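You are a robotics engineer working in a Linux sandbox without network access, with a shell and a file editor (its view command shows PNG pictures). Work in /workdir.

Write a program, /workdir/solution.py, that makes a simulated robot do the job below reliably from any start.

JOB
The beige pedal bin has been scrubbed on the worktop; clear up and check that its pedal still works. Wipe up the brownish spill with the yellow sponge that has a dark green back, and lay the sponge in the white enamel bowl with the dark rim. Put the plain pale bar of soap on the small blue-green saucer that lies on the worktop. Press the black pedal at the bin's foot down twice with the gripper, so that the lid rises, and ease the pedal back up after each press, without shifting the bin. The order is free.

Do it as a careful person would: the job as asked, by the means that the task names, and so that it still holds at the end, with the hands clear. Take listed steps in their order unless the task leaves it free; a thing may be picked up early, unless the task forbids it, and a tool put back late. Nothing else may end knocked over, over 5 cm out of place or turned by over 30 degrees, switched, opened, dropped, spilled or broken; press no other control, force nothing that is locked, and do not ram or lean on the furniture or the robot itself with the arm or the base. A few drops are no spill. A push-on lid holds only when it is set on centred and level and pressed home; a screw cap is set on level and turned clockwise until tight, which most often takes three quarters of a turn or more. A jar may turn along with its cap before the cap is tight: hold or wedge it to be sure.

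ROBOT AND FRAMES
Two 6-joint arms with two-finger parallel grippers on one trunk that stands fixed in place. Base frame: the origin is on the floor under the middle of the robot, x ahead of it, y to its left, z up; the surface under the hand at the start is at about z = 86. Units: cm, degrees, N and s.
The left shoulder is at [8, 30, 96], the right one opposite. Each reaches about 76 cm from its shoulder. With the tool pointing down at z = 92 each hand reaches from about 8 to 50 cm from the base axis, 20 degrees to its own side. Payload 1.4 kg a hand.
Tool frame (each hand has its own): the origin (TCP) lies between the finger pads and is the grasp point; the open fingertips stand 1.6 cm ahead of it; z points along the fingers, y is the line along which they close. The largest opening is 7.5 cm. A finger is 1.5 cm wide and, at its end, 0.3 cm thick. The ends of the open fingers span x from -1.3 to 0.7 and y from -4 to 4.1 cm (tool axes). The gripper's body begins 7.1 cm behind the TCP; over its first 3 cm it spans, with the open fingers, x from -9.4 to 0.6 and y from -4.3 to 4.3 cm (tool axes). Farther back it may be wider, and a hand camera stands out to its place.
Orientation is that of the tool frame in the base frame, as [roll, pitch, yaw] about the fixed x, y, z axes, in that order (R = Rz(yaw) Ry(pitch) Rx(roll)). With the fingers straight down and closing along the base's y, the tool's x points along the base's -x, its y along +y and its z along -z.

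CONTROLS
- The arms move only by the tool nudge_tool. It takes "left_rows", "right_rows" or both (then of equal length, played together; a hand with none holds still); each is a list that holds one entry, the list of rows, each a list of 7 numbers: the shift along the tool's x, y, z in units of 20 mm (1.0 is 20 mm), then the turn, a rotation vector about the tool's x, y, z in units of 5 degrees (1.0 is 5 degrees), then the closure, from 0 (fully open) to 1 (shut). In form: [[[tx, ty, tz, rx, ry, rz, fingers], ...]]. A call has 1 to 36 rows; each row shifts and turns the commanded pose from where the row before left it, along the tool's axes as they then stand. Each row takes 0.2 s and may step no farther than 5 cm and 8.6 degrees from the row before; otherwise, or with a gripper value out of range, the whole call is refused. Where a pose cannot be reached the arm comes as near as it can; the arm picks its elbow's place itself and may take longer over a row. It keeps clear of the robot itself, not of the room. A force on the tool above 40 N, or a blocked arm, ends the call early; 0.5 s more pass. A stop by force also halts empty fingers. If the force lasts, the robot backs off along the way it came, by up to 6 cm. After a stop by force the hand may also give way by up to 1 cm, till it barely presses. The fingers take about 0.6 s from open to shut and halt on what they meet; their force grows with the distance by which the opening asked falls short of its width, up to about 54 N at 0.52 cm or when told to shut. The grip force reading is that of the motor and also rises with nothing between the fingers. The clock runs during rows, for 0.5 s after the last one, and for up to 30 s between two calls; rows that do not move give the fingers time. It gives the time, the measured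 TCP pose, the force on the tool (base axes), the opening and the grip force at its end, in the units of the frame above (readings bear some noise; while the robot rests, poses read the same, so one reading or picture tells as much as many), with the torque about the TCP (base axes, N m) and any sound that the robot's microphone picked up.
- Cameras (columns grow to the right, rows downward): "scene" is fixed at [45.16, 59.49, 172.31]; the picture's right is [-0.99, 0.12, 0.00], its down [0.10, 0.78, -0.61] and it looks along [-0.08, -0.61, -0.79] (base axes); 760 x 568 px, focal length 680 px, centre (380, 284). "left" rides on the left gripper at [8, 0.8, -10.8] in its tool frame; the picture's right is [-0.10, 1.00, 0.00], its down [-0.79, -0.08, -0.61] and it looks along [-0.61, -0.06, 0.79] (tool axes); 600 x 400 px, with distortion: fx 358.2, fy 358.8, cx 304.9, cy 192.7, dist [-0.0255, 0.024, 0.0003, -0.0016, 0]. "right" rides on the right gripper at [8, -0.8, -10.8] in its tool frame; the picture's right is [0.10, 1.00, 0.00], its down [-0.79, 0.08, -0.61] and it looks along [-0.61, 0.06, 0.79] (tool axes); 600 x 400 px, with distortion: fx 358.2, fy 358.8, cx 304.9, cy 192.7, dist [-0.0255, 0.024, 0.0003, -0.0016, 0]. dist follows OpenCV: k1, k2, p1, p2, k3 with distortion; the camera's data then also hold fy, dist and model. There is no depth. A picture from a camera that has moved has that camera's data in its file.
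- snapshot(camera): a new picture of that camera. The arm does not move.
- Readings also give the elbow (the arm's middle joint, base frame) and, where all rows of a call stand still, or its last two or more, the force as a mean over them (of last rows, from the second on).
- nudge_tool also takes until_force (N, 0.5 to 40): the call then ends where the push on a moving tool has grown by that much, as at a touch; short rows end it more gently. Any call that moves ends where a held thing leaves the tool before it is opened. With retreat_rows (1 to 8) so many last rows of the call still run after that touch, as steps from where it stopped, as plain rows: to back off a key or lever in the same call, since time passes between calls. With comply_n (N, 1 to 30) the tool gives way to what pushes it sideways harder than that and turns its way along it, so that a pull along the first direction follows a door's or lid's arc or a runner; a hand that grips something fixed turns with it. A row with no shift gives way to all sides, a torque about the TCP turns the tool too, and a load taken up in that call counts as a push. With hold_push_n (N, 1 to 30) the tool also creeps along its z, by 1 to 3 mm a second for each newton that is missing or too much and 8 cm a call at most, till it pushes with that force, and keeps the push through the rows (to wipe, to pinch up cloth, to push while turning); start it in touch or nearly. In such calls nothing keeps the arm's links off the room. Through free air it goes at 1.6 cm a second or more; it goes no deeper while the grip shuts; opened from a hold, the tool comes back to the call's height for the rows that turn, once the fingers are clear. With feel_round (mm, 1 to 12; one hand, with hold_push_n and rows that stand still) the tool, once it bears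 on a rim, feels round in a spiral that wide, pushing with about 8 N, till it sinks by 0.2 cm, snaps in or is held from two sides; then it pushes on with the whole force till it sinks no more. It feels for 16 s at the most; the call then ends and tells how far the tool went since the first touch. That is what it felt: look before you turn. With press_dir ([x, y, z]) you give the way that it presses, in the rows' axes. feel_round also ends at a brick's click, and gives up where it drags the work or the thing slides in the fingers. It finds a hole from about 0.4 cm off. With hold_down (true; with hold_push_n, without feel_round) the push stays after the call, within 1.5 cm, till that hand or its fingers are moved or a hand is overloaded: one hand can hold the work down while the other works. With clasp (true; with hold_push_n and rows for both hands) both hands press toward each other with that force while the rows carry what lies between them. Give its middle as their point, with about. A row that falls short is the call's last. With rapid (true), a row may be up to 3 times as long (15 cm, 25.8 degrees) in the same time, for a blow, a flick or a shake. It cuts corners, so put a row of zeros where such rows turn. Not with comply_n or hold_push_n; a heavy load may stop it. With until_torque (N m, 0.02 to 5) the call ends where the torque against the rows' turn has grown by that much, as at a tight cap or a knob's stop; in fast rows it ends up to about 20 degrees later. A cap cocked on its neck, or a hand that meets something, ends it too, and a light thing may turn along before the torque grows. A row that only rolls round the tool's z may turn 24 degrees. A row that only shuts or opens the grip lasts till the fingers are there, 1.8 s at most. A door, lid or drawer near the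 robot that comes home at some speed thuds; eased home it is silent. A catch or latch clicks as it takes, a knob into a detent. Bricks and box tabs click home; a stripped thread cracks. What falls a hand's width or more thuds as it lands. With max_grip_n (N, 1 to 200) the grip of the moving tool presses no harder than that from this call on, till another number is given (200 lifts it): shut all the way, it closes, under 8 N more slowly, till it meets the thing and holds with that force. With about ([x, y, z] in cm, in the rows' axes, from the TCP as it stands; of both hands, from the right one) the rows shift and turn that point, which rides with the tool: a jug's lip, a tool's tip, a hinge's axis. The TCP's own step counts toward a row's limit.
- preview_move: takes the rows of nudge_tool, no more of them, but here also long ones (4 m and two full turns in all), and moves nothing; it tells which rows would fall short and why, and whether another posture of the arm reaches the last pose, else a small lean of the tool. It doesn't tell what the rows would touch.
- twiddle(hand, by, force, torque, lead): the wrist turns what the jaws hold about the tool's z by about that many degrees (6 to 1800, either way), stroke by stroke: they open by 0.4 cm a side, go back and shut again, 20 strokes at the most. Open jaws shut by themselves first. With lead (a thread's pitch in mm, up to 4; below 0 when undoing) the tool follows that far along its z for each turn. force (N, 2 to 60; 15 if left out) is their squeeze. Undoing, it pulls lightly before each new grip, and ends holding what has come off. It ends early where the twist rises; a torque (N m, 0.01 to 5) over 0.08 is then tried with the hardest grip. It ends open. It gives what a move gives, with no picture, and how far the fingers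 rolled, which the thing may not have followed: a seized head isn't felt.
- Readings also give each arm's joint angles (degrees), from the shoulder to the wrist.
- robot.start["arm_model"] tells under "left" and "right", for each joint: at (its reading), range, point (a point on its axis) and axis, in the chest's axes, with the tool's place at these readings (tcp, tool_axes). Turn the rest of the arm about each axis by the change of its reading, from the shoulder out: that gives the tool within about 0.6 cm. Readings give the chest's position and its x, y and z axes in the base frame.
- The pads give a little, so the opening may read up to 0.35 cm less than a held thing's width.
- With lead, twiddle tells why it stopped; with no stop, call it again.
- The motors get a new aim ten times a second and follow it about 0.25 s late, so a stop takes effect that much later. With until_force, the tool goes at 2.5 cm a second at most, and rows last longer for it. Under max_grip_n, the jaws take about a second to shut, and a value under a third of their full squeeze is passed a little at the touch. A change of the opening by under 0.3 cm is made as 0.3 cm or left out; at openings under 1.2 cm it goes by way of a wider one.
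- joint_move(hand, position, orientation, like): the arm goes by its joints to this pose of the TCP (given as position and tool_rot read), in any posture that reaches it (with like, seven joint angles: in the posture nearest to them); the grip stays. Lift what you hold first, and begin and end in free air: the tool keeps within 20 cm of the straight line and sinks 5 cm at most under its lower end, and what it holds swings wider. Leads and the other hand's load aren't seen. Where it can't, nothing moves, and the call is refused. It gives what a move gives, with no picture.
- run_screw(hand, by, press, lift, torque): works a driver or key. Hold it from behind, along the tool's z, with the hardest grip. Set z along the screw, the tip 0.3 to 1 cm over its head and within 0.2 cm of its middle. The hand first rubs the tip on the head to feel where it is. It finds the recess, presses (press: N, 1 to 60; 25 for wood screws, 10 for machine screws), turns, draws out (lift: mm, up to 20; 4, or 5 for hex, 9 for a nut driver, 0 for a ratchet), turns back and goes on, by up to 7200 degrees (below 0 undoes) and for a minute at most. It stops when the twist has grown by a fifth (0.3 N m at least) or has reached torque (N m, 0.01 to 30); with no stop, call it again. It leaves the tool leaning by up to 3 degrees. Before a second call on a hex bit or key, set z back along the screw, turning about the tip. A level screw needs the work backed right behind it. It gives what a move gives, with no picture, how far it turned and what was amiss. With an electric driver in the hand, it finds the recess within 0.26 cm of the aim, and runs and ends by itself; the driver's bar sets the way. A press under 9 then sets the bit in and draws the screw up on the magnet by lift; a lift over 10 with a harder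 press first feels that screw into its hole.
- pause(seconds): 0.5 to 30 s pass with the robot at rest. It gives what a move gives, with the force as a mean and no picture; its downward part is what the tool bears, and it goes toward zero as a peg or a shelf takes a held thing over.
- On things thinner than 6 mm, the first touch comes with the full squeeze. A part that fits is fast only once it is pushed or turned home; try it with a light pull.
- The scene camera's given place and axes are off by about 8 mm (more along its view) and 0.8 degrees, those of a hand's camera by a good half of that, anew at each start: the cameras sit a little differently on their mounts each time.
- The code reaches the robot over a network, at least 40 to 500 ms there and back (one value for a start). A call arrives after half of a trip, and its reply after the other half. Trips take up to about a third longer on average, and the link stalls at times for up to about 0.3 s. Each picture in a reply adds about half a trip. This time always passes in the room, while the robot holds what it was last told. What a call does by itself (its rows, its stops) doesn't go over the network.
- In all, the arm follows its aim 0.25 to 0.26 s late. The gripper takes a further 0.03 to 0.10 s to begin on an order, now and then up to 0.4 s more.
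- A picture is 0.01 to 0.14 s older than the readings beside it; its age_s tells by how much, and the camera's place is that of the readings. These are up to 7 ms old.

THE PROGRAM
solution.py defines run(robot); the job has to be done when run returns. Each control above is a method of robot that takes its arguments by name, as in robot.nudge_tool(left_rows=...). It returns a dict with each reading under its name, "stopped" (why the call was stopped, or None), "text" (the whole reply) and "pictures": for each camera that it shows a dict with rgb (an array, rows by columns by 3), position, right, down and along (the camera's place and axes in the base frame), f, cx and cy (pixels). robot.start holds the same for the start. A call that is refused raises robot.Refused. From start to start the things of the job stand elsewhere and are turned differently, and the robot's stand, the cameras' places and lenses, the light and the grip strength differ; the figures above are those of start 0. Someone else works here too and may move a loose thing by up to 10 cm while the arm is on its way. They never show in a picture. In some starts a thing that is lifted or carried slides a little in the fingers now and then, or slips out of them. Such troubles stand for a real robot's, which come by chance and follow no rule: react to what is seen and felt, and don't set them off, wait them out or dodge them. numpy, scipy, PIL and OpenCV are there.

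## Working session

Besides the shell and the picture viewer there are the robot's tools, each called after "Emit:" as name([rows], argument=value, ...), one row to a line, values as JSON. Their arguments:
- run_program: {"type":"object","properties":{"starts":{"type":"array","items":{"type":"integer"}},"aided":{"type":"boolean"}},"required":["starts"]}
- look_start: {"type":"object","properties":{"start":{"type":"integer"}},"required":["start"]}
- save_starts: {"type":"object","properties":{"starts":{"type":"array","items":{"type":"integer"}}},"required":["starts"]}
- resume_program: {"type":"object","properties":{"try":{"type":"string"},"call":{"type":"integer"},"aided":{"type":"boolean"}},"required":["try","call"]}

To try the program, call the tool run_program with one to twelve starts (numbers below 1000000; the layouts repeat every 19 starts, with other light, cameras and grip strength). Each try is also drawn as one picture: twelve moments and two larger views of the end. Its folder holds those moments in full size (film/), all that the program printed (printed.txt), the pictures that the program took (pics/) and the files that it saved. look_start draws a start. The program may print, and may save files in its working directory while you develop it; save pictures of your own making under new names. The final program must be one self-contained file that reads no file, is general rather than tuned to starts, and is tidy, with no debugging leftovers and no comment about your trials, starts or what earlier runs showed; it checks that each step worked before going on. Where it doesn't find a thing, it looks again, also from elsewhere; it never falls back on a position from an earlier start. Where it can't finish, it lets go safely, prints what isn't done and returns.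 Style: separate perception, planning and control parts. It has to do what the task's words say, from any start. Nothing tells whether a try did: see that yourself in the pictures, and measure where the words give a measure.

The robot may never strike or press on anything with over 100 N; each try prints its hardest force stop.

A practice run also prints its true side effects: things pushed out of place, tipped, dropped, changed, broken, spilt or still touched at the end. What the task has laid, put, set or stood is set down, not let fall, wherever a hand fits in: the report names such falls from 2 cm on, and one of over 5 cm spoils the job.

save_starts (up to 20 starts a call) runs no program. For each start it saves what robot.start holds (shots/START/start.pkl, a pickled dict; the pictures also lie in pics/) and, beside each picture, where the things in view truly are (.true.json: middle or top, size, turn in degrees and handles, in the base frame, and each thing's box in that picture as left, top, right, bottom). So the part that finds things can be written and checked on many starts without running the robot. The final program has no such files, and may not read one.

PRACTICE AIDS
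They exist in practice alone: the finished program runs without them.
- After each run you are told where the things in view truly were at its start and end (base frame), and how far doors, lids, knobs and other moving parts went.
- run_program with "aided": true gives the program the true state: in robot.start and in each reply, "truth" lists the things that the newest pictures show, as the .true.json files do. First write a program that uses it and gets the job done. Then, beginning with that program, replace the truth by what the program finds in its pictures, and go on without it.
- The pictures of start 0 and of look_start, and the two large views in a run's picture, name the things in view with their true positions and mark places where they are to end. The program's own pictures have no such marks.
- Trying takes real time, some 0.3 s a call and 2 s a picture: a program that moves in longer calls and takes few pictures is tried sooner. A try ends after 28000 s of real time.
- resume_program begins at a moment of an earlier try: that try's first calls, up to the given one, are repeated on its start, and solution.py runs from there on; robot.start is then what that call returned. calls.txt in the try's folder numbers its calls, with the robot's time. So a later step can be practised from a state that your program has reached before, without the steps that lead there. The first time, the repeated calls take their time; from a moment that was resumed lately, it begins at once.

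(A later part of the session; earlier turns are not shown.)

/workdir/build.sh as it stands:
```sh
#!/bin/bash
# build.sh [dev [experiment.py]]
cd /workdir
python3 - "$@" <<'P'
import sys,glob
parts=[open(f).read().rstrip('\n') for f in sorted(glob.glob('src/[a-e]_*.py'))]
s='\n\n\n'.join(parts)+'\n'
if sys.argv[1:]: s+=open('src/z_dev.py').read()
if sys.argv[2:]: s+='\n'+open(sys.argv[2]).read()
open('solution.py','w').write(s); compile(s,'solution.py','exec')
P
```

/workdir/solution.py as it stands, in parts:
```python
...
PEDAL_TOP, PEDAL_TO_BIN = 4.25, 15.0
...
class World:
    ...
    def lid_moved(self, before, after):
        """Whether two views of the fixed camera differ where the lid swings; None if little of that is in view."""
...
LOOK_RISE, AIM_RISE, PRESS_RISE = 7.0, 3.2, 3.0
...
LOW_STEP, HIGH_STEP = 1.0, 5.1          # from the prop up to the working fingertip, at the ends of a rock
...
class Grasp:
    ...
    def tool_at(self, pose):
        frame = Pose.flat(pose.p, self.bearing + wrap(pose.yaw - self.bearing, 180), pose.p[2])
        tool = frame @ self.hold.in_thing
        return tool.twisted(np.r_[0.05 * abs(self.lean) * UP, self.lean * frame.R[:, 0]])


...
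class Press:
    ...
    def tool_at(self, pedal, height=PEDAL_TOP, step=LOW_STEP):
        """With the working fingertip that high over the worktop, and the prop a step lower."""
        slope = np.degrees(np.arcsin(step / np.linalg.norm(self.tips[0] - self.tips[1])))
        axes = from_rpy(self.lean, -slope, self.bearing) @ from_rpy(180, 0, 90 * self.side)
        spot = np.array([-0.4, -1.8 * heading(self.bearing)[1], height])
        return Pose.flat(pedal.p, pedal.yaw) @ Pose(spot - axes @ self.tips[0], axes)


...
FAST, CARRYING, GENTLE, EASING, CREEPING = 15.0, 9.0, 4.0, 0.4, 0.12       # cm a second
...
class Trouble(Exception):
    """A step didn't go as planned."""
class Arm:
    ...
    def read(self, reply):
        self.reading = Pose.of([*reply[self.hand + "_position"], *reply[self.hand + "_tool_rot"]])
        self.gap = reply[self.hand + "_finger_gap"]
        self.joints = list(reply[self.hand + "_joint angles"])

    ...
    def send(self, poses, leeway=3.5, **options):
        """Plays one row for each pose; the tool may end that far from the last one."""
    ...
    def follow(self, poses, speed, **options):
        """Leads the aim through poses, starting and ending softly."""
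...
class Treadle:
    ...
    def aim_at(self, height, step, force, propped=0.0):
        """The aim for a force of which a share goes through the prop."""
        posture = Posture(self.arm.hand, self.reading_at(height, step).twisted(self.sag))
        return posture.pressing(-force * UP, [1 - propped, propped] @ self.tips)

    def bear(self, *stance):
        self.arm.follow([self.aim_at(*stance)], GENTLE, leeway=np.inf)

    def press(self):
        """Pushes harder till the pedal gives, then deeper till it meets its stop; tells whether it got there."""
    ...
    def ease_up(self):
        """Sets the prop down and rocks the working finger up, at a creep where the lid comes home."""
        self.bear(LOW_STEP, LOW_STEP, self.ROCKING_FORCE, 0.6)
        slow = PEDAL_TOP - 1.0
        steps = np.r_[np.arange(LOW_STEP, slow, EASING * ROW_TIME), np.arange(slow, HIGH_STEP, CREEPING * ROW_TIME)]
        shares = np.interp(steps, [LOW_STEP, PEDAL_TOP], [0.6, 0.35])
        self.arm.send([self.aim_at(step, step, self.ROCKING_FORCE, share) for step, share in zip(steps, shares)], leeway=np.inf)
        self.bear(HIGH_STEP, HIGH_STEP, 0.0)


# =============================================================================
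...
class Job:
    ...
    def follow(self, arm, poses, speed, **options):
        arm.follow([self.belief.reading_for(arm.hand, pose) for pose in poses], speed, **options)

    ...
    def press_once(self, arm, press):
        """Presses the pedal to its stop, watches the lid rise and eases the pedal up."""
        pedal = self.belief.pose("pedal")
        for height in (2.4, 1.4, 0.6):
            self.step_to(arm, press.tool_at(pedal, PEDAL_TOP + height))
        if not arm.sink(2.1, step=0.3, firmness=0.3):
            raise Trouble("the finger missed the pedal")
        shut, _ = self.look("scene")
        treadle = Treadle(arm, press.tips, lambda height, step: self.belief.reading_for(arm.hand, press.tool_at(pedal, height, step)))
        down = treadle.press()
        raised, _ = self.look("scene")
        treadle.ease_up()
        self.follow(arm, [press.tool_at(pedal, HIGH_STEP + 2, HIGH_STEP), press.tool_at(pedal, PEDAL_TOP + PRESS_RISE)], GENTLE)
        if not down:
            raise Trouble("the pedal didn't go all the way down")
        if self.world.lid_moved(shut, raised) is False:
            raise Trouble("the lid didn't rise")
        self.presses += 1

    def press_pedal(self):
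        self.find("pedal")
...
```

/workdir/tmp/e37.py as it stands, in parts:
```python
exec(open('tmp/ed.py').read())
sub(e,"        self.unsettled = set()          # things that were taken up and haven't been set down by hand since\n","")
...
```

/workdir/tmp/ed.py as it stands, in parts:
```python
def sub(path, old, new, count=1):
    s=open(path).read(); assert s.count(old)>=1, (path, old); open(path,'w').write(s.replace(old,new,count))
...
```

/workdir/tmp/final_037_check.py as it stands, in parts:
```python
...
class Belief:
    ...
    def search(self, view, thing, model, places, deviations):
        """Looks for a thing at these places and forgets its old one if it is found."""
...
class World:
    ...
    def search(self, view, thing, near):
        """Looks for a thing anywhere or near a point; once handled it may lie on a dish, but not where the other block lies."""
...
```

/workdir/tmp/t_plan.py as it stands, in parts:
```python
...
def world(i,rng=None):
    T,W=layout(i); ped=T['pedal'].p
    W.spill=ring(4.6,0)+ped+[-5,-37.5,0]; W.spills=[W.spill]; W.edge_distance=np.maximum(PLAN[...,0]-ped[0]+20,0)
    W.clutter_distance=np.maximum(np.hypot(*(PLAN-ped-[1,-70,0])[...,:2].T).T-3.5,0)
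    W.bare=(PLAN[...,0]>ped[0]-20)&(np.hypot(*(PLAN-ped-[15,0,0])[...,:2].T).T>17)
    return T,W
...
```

```bash
cd /workdir; cat tmp/x_gen.py; echo ------; cat tmp/xx.sh; echo -----; cat src/z_dev.py; sed -n '/^class Press/,/^class Planner/p' src/c_planning.py; sed -n '/def pedal_press/,$p' src/c_planning.py
```

```text
from dataclasses import replace
@dataclass(frozen=True)
class P2:
    hand:str; bearing:float; lean:float; side:int; gap:float; piv:float=0; x0:float=-.2
    @property
    def tips(s):
        c=-1.1 if s.lean*s.side>0 else 0.5
        return np.array([[c,s.gap/2*s.side,1.6],[c,-(s.gap/2+.3)*s.side,1.6]])
    def slope(s,step): return np.degrees(np.arcsin(step/(s.gap+.3)))
    def step(s,slope): return (s.gap+.3)*np.sin(np.radians(slope))
    def tool_at(s,pedal,height=PEDAL_TOP,step=LOW_STEP):
        L=s.gap+.3; back=max(L*np.cos(np.radians(s.slope(PEDAL_TOP)+s.piv))-np.sqrt(L*L-step*step),0)
        axes=from_rpy(s.lean,-s.slope(step),s.bearing)@from_rpy(180,0,90*s.side)
        spot=np.array([s.x0,-(1.8 if s.gap>6 else 2.6)*heading(s.bearing)[1],height])-back*heading(s.bearing)
        return Pose.flat(pedal.p,pedal.yaw)@Pose(spot-axes@s.tips[0],axes)
def choose(self,gap=7.5,bearings=range(-45,46,15),leans=(18,),piv=0,x0=-.2,s1=6,pre=0,delta=0,end=None,**_):
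    pedal=self.belief.pose('pedal'); o=[]
    for b,l,sg,side in product(bearings,leans,(1,-1),(1,-1)):
        p=P2('left',b,l*sg,side,gap,piv,x0); he=p.step(p.slope(PEDAL_TOP)+s1); q=replace(p,lean=sg*(l-pre+delta if end is None else end))
        ends=((p.tool_at(pedal),16,p.tips[0]),(q.tool_at(pedal,he,he),16,p.tips.mean(0)))
        if all(joint_slack(Posture('left',t))>8 for t,_,_ in ends):
            o.append((sum(np.linalg.norm(t.twist_to(Posture('left',t).pressing(-f*UP,q))*[2,2,2,1,1,1]) for t,f,q in ends),p,he,q))
    S=self.planner.space('left',gap=gap,ignored=['pedal'])
    for margin,(_,p,he,q) in product((1.4,0.9),sorted(o,key=lambda x:x[0])):
        if S.allows([p.tool_at(pedal,*q) for q in ((PEDAL_TOP+PRESS_RISE,LOW_STEP),(PEDAL_TOP,LOW_STEP),(LOW_STEP+2,LOW_STEP))]+[q.tool_at(pedal,he+2,he)],margin,6.0): return p
def experiment(self):
    self.get_ready()
    press=self.planner.pedal_press(); arm=self.use('left')
    self.travel(arm, press.tool_at(self.belief.pose("pedal"), PEDAL_TOP + PRESS_RISE))
    self.look(arm.hand); self.look("scene"); last=[None]
    def now():
        T={t['name']:t for t in _REC[-1][2].get('truth',[])}
        return T.get('pedal',{}).get('now',9), T.get('pedal bin lid',{}).get('now')
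    def trial(name,V):
        press=choose(self,**V); force,s0,s1,rows,pre,delta=(V.get(k,0) for k in ('force','s0','s1','rows','pre','delta'))
        if press is None: _log('XX',name,'none'); return
        arm.closure=1-press.gap/7.5
        if last[0]!=press: self.travel(arm, press.tool_at(self.belief.pose("pedal"), PEDAL_TOP + PRESS_RISE)); self.look(arm.hand); self.look('scene')
        last[0]=press; pedal=self.belief.pose("pedal"); cur=[press]; sg=np.sign(press.lean); l0=abs(press.lean); pre=l0-V['end'] if 'end' in V else pre
        for height in (1.4, 0.6): self.step_to(arm, press.tool_at(pedal, PEDAL_TOP + height))
        if not arm.sink(2.1, step=0.3, firmness=0.3): raise Trouble('missed')
        t = Treadle(arm, press.tips, lambda h, s: self.belief.reading_for(arm.hand, cur[0].tool_at(pedal, h, s)))
        ok=t.press(); o=''; t.bear(LOW_STEP, LOW_STEP, force, 0.6); sh=press.slope(PEDAL_TOP)
        def aim(sl,lean):
            cur[0]=replace(press,lean=sg*lean); st=press.step(sl); return t.aim_at(st,st,force,np.interp(st,[LOW_STEP,PEDAL_TOP],[0.6,0.35]))
        def go(line):
            m=len(_REC); arm.send([aim(*x) for x in line],leeway=np.inf)
            p,l=now(); r=_REC[-1][2]
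            return ' %s%s(%.0f,%.0f)'%('%.0f'%(p*10.5) if l is None else '%.1f'%l,'T' if any('thud' in str(r.get('heard')) for _,_,r in _REC[m:]) else '',r['left_ft_force'][0],r['left_ft_force'][2])
        a,b,c=np.array([[press.slope(LOW_STEP),l0],[sh+s0,l0-pre],[sh+s1,l0-pre+delta]])
        o+=go(a+(b-a)*(1-(1-np.linspace(0,1,25)[1:,None])**2)); line=np.linspace(b,c,rows+1)[1:]
        for k in range(0,rows,36):
            o+=go(line[k:k+36]); s=line[k:k+36][-1][0]
            if now()[0]<0.01 and (now()[1] or 0)<0.05: break
        else: s+=4; o+=' +'+go(np.linspace(c,c+[4,0],20))
        he=press.step(s); m=len(_REC); t.bear(he,he,0.0)
        self.follow(arm,[cur[0].tool_at(pedal,he+0.8,he),press.tool_at(pedal,he+1.5,3.0),press.tool_at(pedal,PEDAL_TOP+PRESS_RISE)],GENTLE)
        _log('XX',name,'%d,%d,%d'%(press.bearing,press.lean,press.side),'' if ok else 'NOT',o,[r['heard'] for _,_,r in _REC[m:] if r.get('heard')] or '')
    for name,V in TRIALS:
        try: trial(name,V)
        except Trouble as e:
            _log('XX',name,'TROUBLE',str(e)[25:80]); arm.realign(); self.rise(arm,4); last[0]=None
------
#!/bin/bash
cd /workdir; for d in runs/$1_*; do grep -h XX $d/log.txt | cut -c10-150 | sed "s/-0.0/0/g; s/0\.0/0/g; s/  */ /g; s/\$/ @${d##*start}/"; done | sort -s -k1,1 > tmp/xx.txt; cat tmp/xx.txt
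awk '!/none|TROUBLE/{n[$1]++; if ($0 ~ /[0-9]T|thud/) t[$1]++} END {for (k in n) printf "%s %d/%d; ",k,t[k],n[k]}' tmp/xx.txt; date
-----


# ---- development only
import pickle, functools, traceback, time as _time
_NAMES={'pedal':'pedal','bowl':'corn basin','saucer':'saucer','sponge':'sponge','soap':'olive soap bar'}
_LOG=[]; _REC=[]; _JOB=[None]; _T=[0.0]; _N=[0]
def _log(*a): _LOG.append('%5.1f '%_T[0]+' '.join(map(str,a)))
def _r(x,n=1): return np.round(np.asarray(x,float),n).tolist()
class _Robot:
    def __init__(s,r): s._r=r; s.start=r.start; s.Refused=r.Refused; _REC.append(('start',{},r.start))
    def __getattr__(s,name):
        def call(**k):
            rep=getattr(s._r,name)(**k); _N[0]+=1; _T[0]=rep.get('time',_T[0]); _REC.append((name,k,rep))
            if name=='joint_move': _log(f'  #{_N[0]} joint_move',k['hand'],_r(k['position'],2),rep[k['hand']+'_position'],rep['text'][-80:].replace('\n',' '))
            if name=='nudge_tool':
                h='left' if 'left_rows' in k else 'right'; a=_JOB[0].arms[h]; p=Pose.of([*rep[h+'_position'],*rep[h+'_tool_rot']])
                extra=[l for l in rep['text'].split('\n') if l and not l.startswith(('left','right','chest','time'))]
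                q=a.aim
                for row in k[h+'_rows'][0]: q=q@Pose(np.array(row[:3])*2,turn(np.array(row[3:6])*5))
                _log(f'  #{_N[0]} {h[0]} n{len(k[h+"_rows"][0])}',_r(p.p,2),'lag',_r(q.twist_to(p)[:3],2),_r(q.twist_to(p)[3:]),'f',rep[h+'_ft_force'],'gap',rep[h+'_finger_gap'],rep[h+'_gripper_force'],extra or '')
            return rep
        return call
def _truth_errors(job):
    T={t['name']:t for t in _REC[-1][2].get('truth',[])}; o=''
    for n,k in _NAMES.items():
        if k in T and job.belief.pose(n): o+=f' {n}{_r((job.belief.pose(n).p-T[k]["centre"])[:2])}'
    return o
def _short(x):
    if isinstance(x,Pose): return f'{_r(x.p)}b{azimuth(x.R[:,1])-90:.0f}t{np.degrees(np.arccos(np.clip(-x.R[2,2],-1,1))):.0f}'
    if isinstance(x,Arm): return x.hand
    if isinstance(x,(Grasp,Hold,str,int,float,bool,set)) or x is None: return str(x)
    if isinstance(x,(tuple,list)): return '('+' '.join(_short(y) for y in x[:6])+')'
    return '.'
def _wrap(cls,name):
    f=getattr(cls,name)
    @functools.wraps(f)
    def g(s,*a,**k):
        if name=='look':
            r=f(s,*a,**k); _log(f'#{_N[0]} look',a[0],sorted(r[1]),' '.join(f'{n}{_r(s.belief.pose(n).values[[0,1,2,5]])}' for n in sorted(r[1])),'| err' if 'truth' in _REC[-1][2] else '',_truth_errors(s)); return r
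        _log(name,*map(_short,a))
        try: r=f(s,*a,**k)
        except Trouble as t:
            if not getattr(t,'logged',0): _log('TROUBLE',t); t.logged=1
            raise
        if r is not None: _log(name,'->',_short(r))
        return r
    setattr(cls,name,g)
for _n,_f in list(vars(Job).items()):
    if callable(_f) and _n not in ('__init__','tool','space','use','park','run','follow','attempt','soap_on_saucer','glances','take'): _wrap(Job,_n)
for _n in ('leftovers','sponge_in_bowl','sponge_hangs_on','lid_moved','find_spills','locate_load','vacant'):
    def _w(f,n):
        def g(s,*a):
            r=f(s,*a)
            if n=='find_spills': _log(n,[(_r(q.mean(0)[:2]),len(q)*CELL**2) for q in s.spills])
            elif n=='locate_load': _log(n,'slide',_r(np.linalg.norm(r[1].p-a[2].p)),r[0])
            elif n=='vacant': r and _log('VACANT',a[1])
            else: _log(n,'=>',r)
            return r
        return g
    setattr(World,_n,_w(getattr(World,_n),_n))
def run(robot):
    job=_JOB[0]=Job(_Robot(robot)); t0=_time.process_time()
    try: (globals().get('experiment') or Job.run)(job)
    except Exception: print(traceback.format_exc()[-900:]); _log(traceback.format_exc())
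    open('log.txt','w').write('\n'.join(_LOG)+'\n'); pickle.dump(_REC,open('rec.pkl','wb'))
    print('cpu %.0f'%(_time.process_time()-t0),'heard',[r['heard'] for _,_,r in _REC if r.get('heard')],[l[:100] for l in _LOG if 'TROUBLE' in l][:6])
class Press:
    """A way to work the pedal with one open finger; the other one can be propped on the worktop."""
    hand: str
    bearing: float      # from the prop toward the working finger, in the pedal's frame
    lean: float         # about the line through both
    side: int           # which finger works

    @property
    def tips(self):
        """The lowest corners of the working finger and of the prop, in the tool frame."""
        corner = -1.1 if self.lean * self.side > 0 else 0.5
        return np.array([[corner, 3.75 * self.side, 1.6], [corner, -4.05 * self.side, 1.6]])

    def tool_at(self, pedal, height=PEDAL_TOP, step=LOW_STEP):
        """With the working fingertip that high over the worktop, and the prop a step lower."""
        slope = np.degrees(np.arcsin(step / np.linalg.norm(self.tips[0] - self.tips[1])))
        axes = from_rpy(self.lean, -slope, self.bearing) @ from_rpy(180, 0, 90 * self.side)
        spot = np.array([-0.4, -1.8 * heading(self.bearing)[1], height])
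        return Pose.flat(pedal.p, pedal.yaw) @ Pose(spot - axes @ self.tips[0], axes)


def rest_height(thing, target, short):
    """How high the foot of a level thing rests that lies short of a dish's middle."""
    length, width, _ = MODELS[thing].size
    return float(np.interp(np.hypot(length / 2 + short, width / 2) - 0.3, *WALLS[target].T)) + 0.1


def approach(thing, in_tool, resting, rim=0.0):
    """The tool poses, over a rim of that height and down, by which a held thing is lowered to rest."""
    down = resting @ in_tool.inverse
    lowest = carry_balls(down, load_balls(thing, in_tool))[:, 2].min() - 0.5
    return backed(down, max(TOP + rim + 1.6 - lowest, AIM_RISE)), down


class Planner:
    def pedal_press(self):
        """The press that bends the soft joints least and keeps clear of the bin, or None."""
        pedal, options = self.belief.pose("pedal"), []
        for way in product(SIDE, range(-75, 76, 15), (-30, -24, -18, -12, 12, 18, 24, 30), (1, -1)):
            press = Press(*way)
            ends = ((press.tool_at(pedal), 16, press.tips[0]), (press.tool_at(pedal, HIGH_STEP, HIGH_STEP), 12, press.tips.mean(axis=0)))
            if all(joint_slack(Posture(press.hand, tool)) > 10 for tool, _, _ in ends):
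                bends = [tool.twist_to(Posture(press.hand, tool).pressing(-force * UP, point)) for tool, force, point in ends]
                options.append((max(np.linalg.norm(bend * [2, 2, 2, 1, 1, 1]) for bend in bends), press))
        for margin, (_, press) in product((1.6, 1.0), sorted(options, key=lambda option: option[0])):
            heights = ((PEDAL_TOP + PRESS_RISE, LOW_STEP), (PEDAL_TOP, LOW_STEP), (LOW_STEP + 2, LOW_STEP), (HIGH_STEP + 2, HIGH_STEP))
            if self.space(press.hand, ignored=["pedal"]).allows([press.tool_at(pedal, *pair) for pair in heights], margin, 6.0):
                return press
        return None


def park_pose(hand):
    """Out of the way, beside the robot."""
    swing = 70 * SIDE[hand]
    return Pose.tool(arm_base(hand) + 25 * heading(swing) + 6 * UP, swing, 25)


def survey_pose(hand, swing, distance=0.0):
    """High and near the robot, with the camera looking out over the worktop, or at a place that far away."""
    return Pose.tool(arm_base(hand) + np.clip(distance - 22, 27, 38) * heading(swing) + 11 * UP, swing, np.interp(distance, [45, 60], [18, 26]))
```

```bash
cd /workdir; cat tmp/ed.py; python3 - <<'P'
exec(open('tmp/ed.py').read())
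sub(d,'''        self.arm.send([self.aim_at(step, step, self.ROCKING_FORCE, share) for step, share in zip(steps, shares)], leeway=np.inf)
        self.bear(HIGH_STEP, HIGH_STEP, 0.0)''','''        self.arm.send([self.aim_at(step, step, self.ROCKING_FORCE, share) for step, share in zip(steps, shares)], leeway=np.inf)

    def unload(self):
        self.bear(HIGH_STEP, HIGH_STEP, 0.0)''')
sub(e,'''        treadle.ease_up()
        self.follow(arm, [press.tool_at(pedal, HIGH_STEP + 2, HIGH_STEP), press.tool_at(pedal, PEDAL_TOP + PRESS_RISE)], GENTLE)
        if not down:
            raise Trouble("the pedal didn't go all the way down")
        if self.world.lid_moved(shut, raised) is False:
            raise Trouble("the lid didn't rise")
        self.presses += 1
''','''        treadle.ease_up()
        worked = down and self.world.lid_moved(shut, raised) is not False
        if worked:
            self.presses += 1
        treadle.unload()
        self.follow(arm, [press.tool_at(pedal, HIGH_STEP + 2, HIGH_STEP), press.tool_at(pedal, PEDAL_TOP + PRESS_RISE)], GENTLE)
        if not worked:
            raise Trouble("the lid didn't rise" if down else "the pedal didn't go all the way down")
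''')
P
./build.sh; diff solution.py tmp/final_037.py; cp -r src tmp/src_v7; cp solution.py tmp/final_v7.py
```

```text
def sub(path, old, new, count=1):
    s=open(path).read(); assert s.count(old)>=1, (path, old); open(path,'w').write(s.replace(old,new,count))
def between(path, a, b, new):
    s=open(path).read(); i=s.index(a); j=s.index(b,i) if b else len(s); open(path,'w').write(s[:i]+new+s[j:])
g='/workdir/src/a_geometry.py'; b='/workdir/src/b_perception.py'; c='/workdir/src/c_planning.py'; d='/workdir/src/d_control.py'; e='/workdir/src/e_job.py'; z='/workdir/src/z_dev.py'
1389,1390d1388
< 
<     def unload(self):
1716,1719d1713
<         worked = down and self.world.lid_moved(shut, raised) is not False
<         if worked:
<             self.presses += 1
<         treadle.unload()
1721,1722c1715,1719
<         if not worked:
<             raise Trouble("the lid didn't rise" if down else "the pedal didn't go all the way down")
---
>         if not down:
>             raise Trouble("the pedal didn't go all the way down")
>         if self.world.lid_moved(shut, raised) is False:
>             raise Trouble("the lid didn't rise")
>         self.presses += 1
```

```bash
cd /workdir; python3 - <<'P'
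import glob,re,numpy as np
rows=[]
for f in sorted(glob.glob('runs/04[2-8]_*/log.txt')):
    for l in open(f):
        m=re.search(r'#(\d+) l n(\d+) (\[.*?\]) lag (\[.*?\]) (\[.*?\]) f (\[.*?\])',l)
        if m:
            lp,lr,F=(np.array(eval(m.group(i))) for i in (4,5,6))
            rows.append((f.split('/')[1],int(m.group(1)),int(m.group(2)),np.linalg.norm(lp),np.linalg.norm(lr),np.linalg.norm(F),'blocked' in l,lp,lr))
B=[r for r in rows if r[6]]
print(len(rows),len(B))
for r in B:
    i=rows.index(r) if False else [k for k,x in enumerate(rows) if x is r][0]
    p=rows[i-1]
    print(r[0],r[1],r[2],'lag %.1f cm %.1f deg F %.0f'%r[3:6],'| prev %.1f cm %.1f deg F %.0f'%p[3:6],p[7],p[8])
N=[r for r in rows if not r[6]]
print('max nonblocked',sorted([round(r[3],1) for r in N])[-15:],sorted([round(r[4],1) for r in N])[-15:])
P
```

```text
3669 18
043_start4 259 23 lag 10.8 cm 22.0 deg F 1 | prev 8.8 cm 17.1 deg F 15 [ 5.28 -0.24  7.03] [ -3.3 -16.7  -1.4]
045_start21 92 36 lag 11.2 cm 22.3 deg F 1 | prev 9.6 cm 18.2 deg F 18 [5.31 0.07 7.97] [  1.6 -18.1   1.7]
045_start5 118 36 lag 10.6 cm 19.7 deg F 1 | prev 9.3 cm 16.5 deg F 13 [ 5.42 -1.21  7.52] [ -0.6 -16.5   1.1]
046_start21 70 36 lag 13.5 cm 26.2 deg F 0 | prev 11.7 cm 21.8 deg F 21 [ 7.36 -0.05  9.06] [  3.4 -21.5   0.4]
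046_start21 92 24 lag 15.5 cm 29.9 deg F 3 | prev 9.5 cm 16.3 deg F 22 [4.95 1.44 7.97] [  6.4 -14.9   1.2]
046_start38 99 24 lag 14.9 cm 29.5 deg F 3 | prev 8.6 cm 15.7 deg F 22 [4.77 1.28 7.05] [  6.  -14.5   0.7]
046_start5 100 24 lag 14.5 cm 27.7 deg F 4 | prev 8.6 cm 15.1 deg F 20 [4.79 0.77 7.12] [  5.2 -14.2   0.4]
048_start21 45 36 lag 14.6 cm 28.0 deg F 3 | prev 12.4 cm 22.9 deg F 26 [ 8.02 -0.46  9.47] [  2.6 -22.7   0.5]
048_start21 70 36 lag 13.5 cm 25.9 deg F 1 | prev 12.3 cm 22.8 deg F 18 [ 7.73 -0.42  9.53] [  1.1 -22.8   0.8]
048_start21 114 36 lag 15.8 cm 30.4 deg F 3 | prev 13.6 cm 24.8 deg F 27 [ 9.03 -0.53 10.1 ] [  2.5 -24.7   0.3]
048_start4 46 36 lag 14.3 cm 27.1 deg F 3 | prev 12.3 cm 22.9 deg F 25 [8.17 0.46 9.23] [ -2.2 -22.8  -0.5]
048_start4 71 36 lag 13.5 cm 26.1 deg F 0 | prev 12.2 cm 22.8 deg F 20 [7.69 0.4  9.41] [ -1.2 -22.8  -0.6]
048_start4 120 36 lag 16.0 cm 30.2 deg F 3 | prev 13.7 cm 25.2 deg F 26 [ 9.29 -0.53 10.  ] [  3.  -25.    0.6]
048_start5 91 36 lag 14.4 cm 27.8 deg F 1 | prev 12.1 cm 22.0 deg F 24 [ 7.47 -1.41  9.37] [  1.2 -22.    0.2]
048_start5 114 36 lag 14.9 cm 28.3 deg F 3 | prev 12.8 cm 23.5 deg F 26 [ 8.21 -1.19  9.79] [  1.3 -23.4   0.9]
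048_start8 51 36 lag 14.5 cm 28.4 deg F 3 | prev 12.9 cm 24.9 deg F 23 [ 7.72 -3.17  9.86] [ -6.6 -24.    0.5]
048_start8 97 36 lag 14.2 cm 27.7 deg F 3 | prev 11.9 cm 21.9 deg F 26 [ 7.19 -3.09  8.93] [ -4.3 -21.5   0.4]
048_start8 121 36 lag 15.4 cm 30.5 deg F 3 | prev 13.4 cm 25.6 deg F 24 [ 8.27 -3.33  9.98] [ -6.7 -24.7   0.3]
max nonblocked [np.float64(13.5), np.float64(13.5), np.float64(13.6), np.float64(13.6), np.float64(13.6), np.float64(13.7), np.float64(13.7), np.float64(14.0), np.float64(14.0), np.float64(14.1), np.float64(14.3), np.float64(14.4), np.float64(14.6), np.float64(14.7), np.float64(14.9)] [np.float64(25.6), np.float64(25.8), np.float64(25.8), np.float64(26.0), np.float64(26.1), np.float64(26.3), np.float64(26.4), np.float64(27.0), np.float64(27.0), np.float64(27.0), np.float64(27.7), np.float64(28.1), np.float64(28.2), np.float64(28.3), np.float64(28.9)]
```

Emit:
run_program(starts=[219,220,221,222,223,224,225,226,227,228,229,230])

```text
start 219: the program ran to its end; ended at 288 s after 158 calls; force stops 0; side effects: none; picture: runs/049_start219/film.png
truly, at the start (base frame, cm): sponge middle [43.9, -23.3, 87.6]; corn basin middle [68.5, -18.3, 88.8], turned 127.0 degrees; olive soap bar middle [41.2, 4.1, 87.7], turned -165.0 degrees; saucer middle [70.4, 5.6, 86.6], turned -101.0 degrees; pedal middle [55.0, 30.0, 89.9], turned to -0.0 degrees (shut 0.0, open 6.0); utensil drawer middle [55.4, 38.7, 70.8], slid to 0.0 (shut 0.0, open 35.1); garlic middle [55.0, -40.0, 88.1], turned -90.0 degrees; pedal bin middle [70.0, 30.0, 103.2], turned -90.0 degrees; towel drawer middle [55.5, -9.4, 70.9], slid to 0.0 (shut 0.0, open 35.1); odds drawer middle [55.5, -55.0, 70.8], slid to 0.0 (shut 0.0, open 35.1)
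truly, at the end (base frame, cm): sponge middle [68.3, -18.0, 88.6]; corn basin middle [68.5, -18.3, 88.8], turned 126.0 degrees; olive soap bar middle [69.5, 6.3, 88.8], turned 159.0 degrees; saucer middle [70.4, 5.6, 86.6], turned -102.0 degrees; pedal middle [55.0, 30.0, 89.9], turned to -0.0 degrees (shut 0.0, open 6.0); garlic middle [55.0, -40.0, 88.1], turned -90.0 degrees
truly, parts that move: pedal turns from 0 (shut) to 6 (open) degrees: -0 at the start, -0 to 6.5 on the way, -0 at the end; utensil drawer slides from 0 (shut) to 351 (open) mm: 0 at the start, 0 to 0 on the way, 0 at the end; towel drawer slides from 0 (shut) to 351 (open) mm: 0 at the start, 0 to 0 on the way, 0 at the end; odds drawer slides from 0 (shut) to 351 (open) mm: 0 at the start, 0 to 0 on the way, 0 at the end; pedal bin lid turns from 0 (shut) to 94 (open) degrees: -0 at the start, -0 to 33.3 on the way, 20.3 at the end

start 220: the program ran to its end; ended at 285 s after 160 calls; force stops 0; side effects: none; picture: runs/049_start220/film.png
truly, at the start (base frame, cm): sponge middle [42.1, -40.2, 87.6]; corn basin middle [73.2, -34.1, 88.8], turned 42.0 degrees; olive soap bar middle [38.7, -9.0, 87.7], turned -101.0 degrees; saucer middle [74.0, -6.7, 86.6], turned -113.0 degrees; pedal middle [55.0, 20.0, 89.9], turned to -0.0 degrees (shut 0.0, open 6.0); utensil drawer middle [55.4, 28.7, 70.8], slid to 0.0 (shut 0.0, open 35.1); garlic middle [55.0, -50.0, 88.1], turned -90.0 degrees; pedal bin middle [70.0, 20.0, 103.2], turned -90.0 degrees; odds drawer middle [55.5, -65.0, 70.8], slid to 0.0 (shut 0.0, open 35.1)
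truly, at the end (base frame, cm): sponge middle [72.6, -33.6, 88.7]; corn basin middle [73.2, -33.9, 88.8], turned 44.0 degrees; olive soap bar middle [72.8, -6.2, 88.8], turned -162.0 degrees; saucer middle [74.0, -6.7, 86.6], turned -113.0 degrees; pedal middle [55.0, 20.0, 89.9], turned to -0.0 degrees (shut 0.0, open 6.0); garlic middle [55.0, -50.0, 88.1], turned -90.0 degrees
truly, parts that move: pedal turns from 0 (shut) to 6 (open) degrees: -0 at the start, -0 to 6.5 on the way, -0 at the end; utensil drawer slides from 0 (shut) to 351 (open) mm: 0 at the start, 0 to 0 on the way, 0 at the end; odds drawer slides from 0 (shut) to 351 (open) mm: 0 at the start, 0 to 0 on the way, 0 at the end; pedal bin lid turns from 0 (shut) to 94 (open) degrees: -0 at the start, -0 to 34.1 on the way, 34.1 at the end; towel drawer slides from 0 (shut) to 351 (open) mm: 0 at the start, 0 to 0 on the way, 0 at the end

start 221: the program ran to its end; ended at 277 s after 162 calls; force stops 0; side effects: none; picture: runs/049_start221/film.png
truly, at the start (base frame, cm): sponge middle [45.6, -18.9, 87.6]; corn basin middle [65.3, -21.9, 88.8], turned 119.0 degrees; olive soap bar middle [45.0, 13.7, 87.7], turned -70.0 degrees; saucer middle [67.9, 8.2, 86.6], turned 178.0 degrees; pedal middle [50.0, 35.0, 89.9], turned to -0.0 degrees (shut 0.0, open 6.0); garlic middle [50.0, -35.0, 88.1], turned -90.0 degrees; utensil drawer middle [50.4, 43.7, 70.8], slid to 0.0 (shut 0.0, open 35.1); towel drawer middle [50.5, -4.4, 70.9], slid to 0.0 (shut 0.0, open 35.1); pedal bin middle [65.0, 35.0, 103.2], turned -90.0 degrees
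truly, at the end (base frame, cm): sponge middle [65.1, -21.5, 88.6]; corn basin middle [65.3, -21.9, 88.8], turned 119.0 degrees; olive soap bar middle [68.3, 8.2, 88.8], turned -20.0 degrees; saucer middle [67.9, 8.2, 86.6], turned 178.0 degrees; pedal middle [50.0, 35.0, 89.9], turned to -0.0 degrees (shut 0.0, open 6.0); garlic middle [50.0, -35.0, 88.1], turned -90.0 degrees
truly, parts that move: pedal turns from 0 (shut) to 6 (open) degrees: -0 at the start, -0 to 6.5 on the way, -0 at the end; utensil drawer slides from 0 (shut) to 351 (open) mm: 0 at the start, 0 to 0 on the way, 0 at the end; towel drawer slides from 0 (shut) to 351 (open) mm: 0 at the start, 0 to 0 on the way, 0 at the end; pedal bin lid turns from 0 (shut) to 94 (open) degrees: -0 at the start, -0 to 26.9 on the way, -0 at the end; odds drawer slides from 0 (shut) to 351 (open) mm: 0 at the start, 0 to 0 on the way, 0 at the end

start 222: the program ran to its end; ended at 295 s after 159 calls; force stops 0; side effects: none; picture: runs/049_start222/film.png
truly, at the start (base frame, cm): sponge middle [44.3, -33.3, 87.6]; corn basin middle [72.7, -16.1, 88.8], turned -133.0 degrees; olive soap bar middle [42.0, 3.0, 87.7], turned -73.0 degrees; saucer middle [61.4, 6.6, 86.6], turned -104.0 degrees; pedal middle [55.0, 30.0, 89.9], turned to -0.0 degrees (shut 0.0, open 6.0); utensil drawer middle [55.4, 38.7, 70.8], slid to 0.0 (shut 0.0, open 35.1); garlic middle [55.0, -40.0, 88.1], turned -90.0 degrees; odds drawer middle [55.5, -55.0, 70.8], slid to 0.0 (shut 0.0, open 35.1); pedal bin middle [70.0, 30.0, 103.2], turned -90.0 degrees
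truly, at the end (base frame, cm): sponge middle [72.0, -16.2, 88.6]; corn basin middle [72.4, -16.2, 88.8], turned -133.0 degrees; olive soap bar middle [61.0, 6.9, 88.8], turned -23.0 degrees; saucer middle [61.4, 6.6, 86.6], turned -104.0 degrees; pedal middle [55.0, 30.0, 89.9], turned to -0.0 degrees (shut 0.0, open 6.0)
truly, parts that move: pedal turns from 0 (shut) to 6 (open) degrees: -0 at the start, -0 to 6.5 on the way, -0 at the end; utensil drawer slides from 0 (shut) to 351 (open) mm: 0 at the start, 0 to 0 on the way, 0 at the end; odds drawer slides from 0 (shut) to 351 (open) mm: 0 at the start, 0 to 0 on the way, 0 at the end; pedal bin lid turns from 0 (shut) to 94 (open) degrees: -0 at the start, -0 to 30.4 on the way, -0 at the end; towel drawer slides from 0 (shut) to 351 (open) mm: 0 at the start, 0 to 0 on the way, 0 at the end

start 223: the program ran to its end; ended at 274 s after 159 calls; force stops 0; side effects: none; picture: runs/049_start223/film.png
truly, at the start (base frame, cm): sponge middle [42.3, -2.9, 87.6]; corn basin middle [70.2, -7.4, 88.8], turned 6.0 degrees; olive soap bar middle [46.9, 23.5, 87.7], turned 161.0 degrees; saucer middle [78.1, 24.5, 86.6], turned -49.0 degrees; pedal middle [55.0, 50.0, 89.9], turned to -0.0 degrees (shut 0.0, open 6.0); garlic middle [55.0, -20.0, 88.1], turned -90.0 degrees; odds drawer middle [55.5, -35.0, 70.8], slid to 0.0 (shut 0.0, open 35.1); towel drawer middle [55.5, 10.6, 70.9], slid to 0.0 (shut 0.0, open 35.1); pedal bin middle [70.0, 50.0, 103.2], turned -90.0 degrees; utensil drawer middle [55.4, 58.7, 70.8], slid to 0.0 (shut 0.0, open 35.1)
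truly, at the end (base frame, cm): sponge middle [69.6, -8.2, 88.8]; corn basin middle [70.2, -7.5, 88.8], turned 5.0 degrees; olive soap bar middle [77.2, 24.0, 88.8], turned 176.0 degrees; saucer middle [78.1, 24.5, 86.6], turned -49.0 degrees; pedal middle [55.0, 50.0, 89.9], turned to -0.0 degrees (shut 0.0, open 6.0)
truly, parts that move: pedal turns from 0 (shut) to 6 (open) degrees: -0 at the start, -0 to 6.5 on the way, -0 at the end; odds drawer slides from 0 (shut) to 351 (open) mm: 0 at the start, 0 to 0 on the way, 0 at the end; towel drawer slides from 0 (shut) to 351 (open) mm: 0 at the start, 0 to 0 on the way, 0 at the end; utensil drawer slides from 0 (shut) to 351 (open) mm: 0 at the start, 0 to 0 on the way, 0 at the end; pedal bin lid turns from 0 (shut) to 94 (open) degrees: -0 at the start, -0 to 34.3 on the way, -0 at the end

start 224: the program ran to its end; ended at 315 s after 159 calls; force stops 0; side effects: none; picture: runs/049_start224/film.png
truly, at the start (base frame, cm): sponge middle [45.4, -25.3, 87.6]; corn basin middle [67.5, -19.6, 88.8], turned 165.0 degrees; olive soap bar middle [35.8, 14.7, 87.7], turned -37.0 degrees; saucer middle [70.2, 6.1, 86.6], turned 150.0 degrees; pedal middle [50.0, 35.0, 89.9], turned to -0.0 degrees (shut 0.0, open 6.0); garlic middle [50.0, -35.0, 88.1], turned -90.0 degrees; utensil drawer middle [50.4, 43.7, 70.8], slid to 0.0 (shut 0.0, open 35.1); odds drawer middle [50.5, -50.0, 70.8], slid to 0.0 (shut 0.0, open 35.1); pedal bin middle [65.0, 35.0, 103.2], turned -90.0 degrees; towel drawer middle [50.5, -4.4, 70.9], slid to 0.0 (shut 0.0, open 35.1)
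truly, at the end (base frame, cm): sponge middle [67.3, -19.2, 88.6]; corn basin middle [67.4, -19.6, 88.8], turned 165.0 degrees; olive soap bar middle [69.5, 6.5, 88.8], turned -20.0 degrees; saucer middle [70.2, 6.1, 86.6], turned 150.0 degrees; pedal middle [50.0, 35.0, 89.9], turned to -0.0 degrees (shut 0.0, open 6.0); garlic middle [50.0, -35.0, 88.1], turned -90.0 degrees
truly, parts that move: pedal turns from 0 (shut) to 6 (open) degrees: -0 at the start, -0 to 6.5 on the way, -0 at the end; utensil drawer slides from 0 (shut) to 351 (open) mm: 0 at the start, 0 to 0 on the way, 0 at the end; odds drawer slides from 0 (shut) to 351 (open) mm: 0 at the start, 0 to 0 on the way, 0 at the end; towel drawer slides from 0 (shut) to 351 (open) mm: 0 at the start, 0 to 0 on the way, 0 at the end; pedal bin lid turns from 0 (shut) to 94 (open) degrees: -0 at the start, -0 to 28.3 on the way, -0 at the end

start 225: the program ran to its end; ended at 330 s after 161 calls; force stops 0; side effects: none; picture: runs/049_start225/film.png
truly, at the start (base frame, cm): sponge middle [46.0, -30.5, 87.6]; corn basin middle [74.9, -26.8, 88.8], turned 173.0 degrees; olive soap bar middle [44.8, 6.2, 87.7], turned -90.0 degrees; saucer middle [59.5, 6.1, 86.6], turned -86.0 degrees; pedal middle [55.0, 30.0, 89.9], turned to -0.0 degrees (shut 0.0, open 6.0); utensil drawer middle [55.4, 38.7, 70.8], slid to 0.0 (shut 0.0, open 35.1); garlic middle [55.0, -40.0, 88.1], turned -90.0 degrees; odds drawer middle [55.5, -55.0, 70.8], slid to 0.0 (shut 0.0, open 35.1); pedal bin middle [70.0, 30.0, 103.2], turned -90.0 degrees
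truly, at the end (base frame, cm): sponge middle [74.2, -26.4, 88.6]; corn basin middle [73.9, -26.6, 88.8], turned 170.0 degrees; olive soap bar middle [59.7, 6.0, 88.8], turned -24.0 degrees; saucer middle [59.5, 6.1, 86.6], turned -87.0 degrees; pedal middle [55.0, 30.0, 89.9], turned to -0.0 degrees (shut 0.0, open 6.0); garlic middle [55.0, -40.0, 88.1], turned -90.0 degrees
truly, parts that move: pedal turns from 0 (shut) to 6 (open) degrees: -0 at the start, -0 to 6.5 on the way, -0 at the end; utensil drawer slides from 0 (shut) to 351 (open) mm: 0 at the start, 0 to 0 on the way, 0 at the end; odds drawer slides from 0 (shut) to 351 (open) mm: 0 at the start, 0 to 0 on the way, 0 at the end; pedal bin lid turns from 0 (shut) to 94 (open) degrees: -0 at the start, -0 to 27.3 on the way, -0 at the end; towel drawer slides from 0 (shut) to 351 (open) mm: 0 at the start, 0 to 0 on the way, 0 at the end

start 226: the program ran to its end; ended at 332 s after 161 calls; force stops 0; side effects: none; picture: runs/049_start226/film.png
truly, at the start (base frame, cm): sponge middle [49.9, -28.5, 87.6]; corn basin middle [69.3, -27.2, 88.8], turned -74.0 degrees; olive soap bar middle [50.8, 4.5, 87.7], turned -5.0 degrees; saucer middle [67.4, 4.1, 86.6], turned 171.0 degrees; pedal middle [55.0, 30.0, 89.9], turned to -0.0 degrees (shut 0.0, open 6.0); utensil drawer middle [55.4, 38.7, 70.8], slid to 0.0 (shut 0.0, open 35.1); garlic middle [55.0, -40.0, 88.1], turned -90.0 degrees; odds drawer middle [55.5, -55.0, 70.8], slid to 0.0 (shut 0.0, open 35.1); pedal bin middle [70.0, 30.0, 103.2], turned -90.0 degrees
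truly, at the end (base frame, cm): sponge middle [69.1, -27.2, 88.6]; corn basin middle [69.3, -27.2, 88.8], turned -74.0 degrees; olive soap bar middle [67.5, 4.3, 88.8], turned -23.0 degrees; saucer middle [67.4, 4.1, 86.6], turned 171.0 degrees; pedal middle [55.0, 30.0, 89.9], turned to -0.0 degrees (shut 0.0, open 6.0); garlic middle [55.0, -40.0, 88.1], turned -90.0 degrees
truly, parts that move: pedal turns from 0 (shut) to 6 (open) degrees: -0 at the start, -0 to 6.5 on the way, -0 at the end; utensil drawer slides from 0 (shut) to 351 (open) mm: 0 at the start, 0 to 0 on the way, 0 at the end; odds drawer slides from 0 (shut) to 351 (open) mm: 0 at the start, 0 to 0 on the way, 0 at the end; pedal bin lid turns from 0 (shut) to 94 (open) degrees: -0 at the start, -0 to 19.5 on the way, 19.5 at the end; towel drawer slides from 0 (shut) to 351 (open) mm: 0 at the start, 0 to 0 on the way, 0 at the end

start 227: the program ran to its end; ended at 286 s after 161 calls; force stops 0; side effects: none; picture: runs/049_start227/film.png
truly, at the start (base frame, cm): sponge middle [52.0, -24.8, 87.6]; corn basin middle [72.0, -22.8, 88.8], turned 18.0 degrees; olive soap bar middle [43.6, 9.4, 87.7], turned 49.0 degrees; saucer middle [62.0, 4.5, 86.6], turned -89.0 degrees; pedal middle [55.0, 30.0, 89.9], turned to -0.0 degrees (shut 0.0, open 6.0); garlic middle [55.0, -40.0, 88.1], turned -90.0 degrees; utensil drawer middle [55.4, 38.7, 70.8], slid to 0.0 (shut 0.0, open 35.1); pedal bin middle [70.0, 30.0, 103.2], turned -90.0 degrees; towel drawer middle [55.5, -9.4, 70.9], slid to 0.0 (shut 0.0, open 35.1); odds drawer middle [55.5, -55.0, 70.8], slid to 0.0 (shut 0.0, open 35.1)
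truly, at the end (base frame, cm): sponge middle [71.6, -22.6, 88.6]; corn basin middle [71.7, -22.7, 88.8], turned 19.0 degrees; olive soap bar middle [62.0, 4.8, 88.8], turned -25.0 degrees; saucer middle [62.0, 4.5, 86.6], turned -89.0 degrees; pedal middle [55.0, 30.0, 89.9], turned to -0.0 degrees (shut 0.0, open 6.0); garlic middle [55.0, -40.0, 88.1], turned -90.0 degrees
truly, parts that move: pedal turns from 0 (shut) to 6 (open) degrees: -0 at the start, -0 to 6.5 on the way, -0 at the end; utensil drawer slides from 0 (shut) to 351 (open) mm: 0 at the start, 0 to 0 on the way, 0 at the end; towel drawer slides from 0 (shut) to 351 (open) mm: 0 at the start, 0 to 0 on the way, 0 at the end; odds drawer slides from 0 (shut) to 351 (open) mm: 0 at the start, 0 to 0 on the way, 0 at the end; pedal bin lid turns from 0 (shut) to 94 (open) degrees: -0 at the start, -0 to 32.6 on the way, -0 at the end

start 228: the program ran to its end; ended at 266 s after 162 calls; force stops 0; side effects: none; picture: runs/049_start228/film.png
truly, at the start (base frame, cm): sponge middle [39.4, -17.9, 87.6]; corn basin middle [68.3, -24.9, 88.8], turned -4.0 degrees; olive soap bar middle [34.8, 9.3, 87.7], turned 176.0 degrees; saucer middle [57.6, 2.6, 86.6], turned 4.0 degrees; pedal middle [50.0, 30.0, 89.9], turned to -0.0 degrees (shut 0.0, open 6.0); utensil drawer middle [50.4, 38.7, 70.8], slid to 0.0 (shut 0.0, open 35.1); towel drawer middle [50.5, -9.4, 70.9], slid to 0.0 (shut 0.0, open 35.1); odds drawer middle [50.5, -55.0, 70.8], slid to 0.0 (shut 0.0, open 35.1); pedal bin middle [65.0, 30.0, 103.2], turned -90.0 degrees
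truly, at the end (base frame, cm): sponge middle [68.2, -24.6, 88.6]; corn basin middle [68.3, -24.9, 88.8], turned -4.0 degrees; olive soap bar middle [58.3, 3.0, 88.8], turned 151.0 degrees; saucer middle [57.6, 2.6, 86.6], turned 3.0 degrees; pedal middle [50.0, 30.0, 89.9], turned to -0.0 degrees (shut 0.0, open 6.0); garlic middle [50.0, -40.0, 88.1], turned -90.0 degrees
truly, parts that move: pedal turns from 0 (shut) to 6 (open) degrees: -0 at the start, -0 to 6.5 on the way, -0 at the end; utensil drawer slides from 0 (shut) to 351 (open) mm: 0 at the start, 0 to 0 on the way, 0 at the end; towel drawer slides from 0 (shut) to 351 (open) mm: 0 at the start, 0 to 0 on the way, 0 at the end; odds drawer slides from 0 (shut) to 351 (open) mm: 0 at the start, 0 to 0 on the way, 0 at the end; pedal bin lid turns from 0 (shut) to 94 (open) degrees: -0 at the start, -0 to 28.3 on the way, -0 at the end

start 229: the program ran to its end; ended at 304 s after 160 calls; force stops 0; side effects: none; picture: runs/049_start229/film.png
truly, at the start (base frame, cm): sponge middle [45.8, -20.3, 87.6]; corn basin middle [71.3, -12.1, 88.8], turned -145.0 degrees; olive soap bar middle [47.5, 15.6, 87.7], turned -50.0 degrees; saucer middle [64.9, 11.6, 86.6], turned 152.0 degrees; pedal middle [50.0, 35.0, 89.9], turned to -0.0 degrees (shut 0.0, open 6.0); garlic middle [50.0, -35.0, 88.1], turned -90.0 degrees; utensil drawer middle [50.4, 43.7, 70.8], slid to 0.0 (shut 0.0, open 35.1); towel drawer middle [50.5, -4.4, 70.9], slid to 0.0 (shut 0.0, open 35.1); pedal bin middle [65.0, 35.0, 103.2], turned -90.0 degrees
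truly, at the end (base frame, cm): sponge middle [70.8, -11.4, 88.6]; corn basin middle [70.8, -11.9, 88.8], turned -146.0 degrees; olive soap bar middle [65.0, 11.5, 88.8], turned -17.0 degrees; saucer middle [64.9, 11.6, 86.6], turned 152.0 degrees; pedal middle [50.0, 35.0, 89.9], turned to -0.0 degrees (shut 0.0, open 6.0); garlic middle [50.0, -35.0, 88.1], turned -90.0 degrees
truly, parts that move: pedal turns from 0 (shut) to 6 (open) degrees: -0 at the start, -0 to 6.5 on the way, -0 at the end; utensil drawer slides from 0 (shut) to 351 (open) mm: 0 at the start, 0 to 0 on the way, 0 at the end; towel drawer slides from 0 (shut) to 351 (open) mm: 0 at the start, 0 to 0 on the way, 0 at the end; pedal bin lid turns from 0 (shut) to 94 (open) degrees: -0 at the start, -0 to 34.2 on the way, 23.8 at the end; odds drawer slides from 0 (shut) to 351 (open) mm: 0 at the start, 0 to 0 on the way, 0 at the end

start 230: the program ran to its end; ended at 255 s after 158 calls; force stops 0; side effects: none; picture: runs/049_start230/film.png
truly, at the start (base frame, cm): sponge middle [46.5, -23.2, 87.6]; corn basin middle [79.0, -17.4, 88.8], turned 89.0 degrees; olive soap bar middle [50.4, 8.1, 87.7], turned -119.0 degrees; saucer middle [65.4, 3.5, 86.6], turned 79.0 degrees; pedal middle [55.0, 30.0, 89.9], turned to -0.0 degrees (shut 0.0, open 6.0); garlic middle [55.0, -40.0, 88.1], turned -90.0 degrees; towel drawer middle [55.5, -9.4, 70.9], slid to 0.0 (shut 0.0, open 35.1); odds drawer middle [55.5, -55.0, 70.8], slid to 0.0 (shut 0.0, open 35.1); utensil drawer middle [55.4, 38.7, 70.8], slid to 0.0 (shut 0.0, open 35.1)
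truly, at the end (base frame, cm): sponge middle [77.1, -17.1, 88.8]; corn basin middle [78.0, -17.2, 88.8], turned 84.0 degrees; olive soap bar middle [65.5, 4.2, 88.8], turned -151.0 degrees; saucer middle [65.4, 3.5, 86.6], turned 79.0 degrees; pedal middle [55.0, 30.0, 89.9], turned to -0.0 degrees (shut 0.0, open 6.0)
truly, parts that move: pedal turns from 0 (shut) to 6 (open) degrees: -0 at the start, -0 to 6.5 on the way, -0 at the end; towel drawer slides from 0 (shut) to 351 (open) mm: 0 at the start, 0 to 0 on the way, 0 at the end; odds drawer slides from 0 (shut) to 351 (open) mm: 0 at the start, 0 to 0 on the way, 0 at the end; utensil drawer slides from 0 (shut) to 351 (open) mm: 0 at the start, 0 to 0 on the way, 0 at the end; pedal bin lid turns from 0 (shut) to 94 (open) degrees: -0 at the start, -0 to 30.5 on the way, -0 at the end
```

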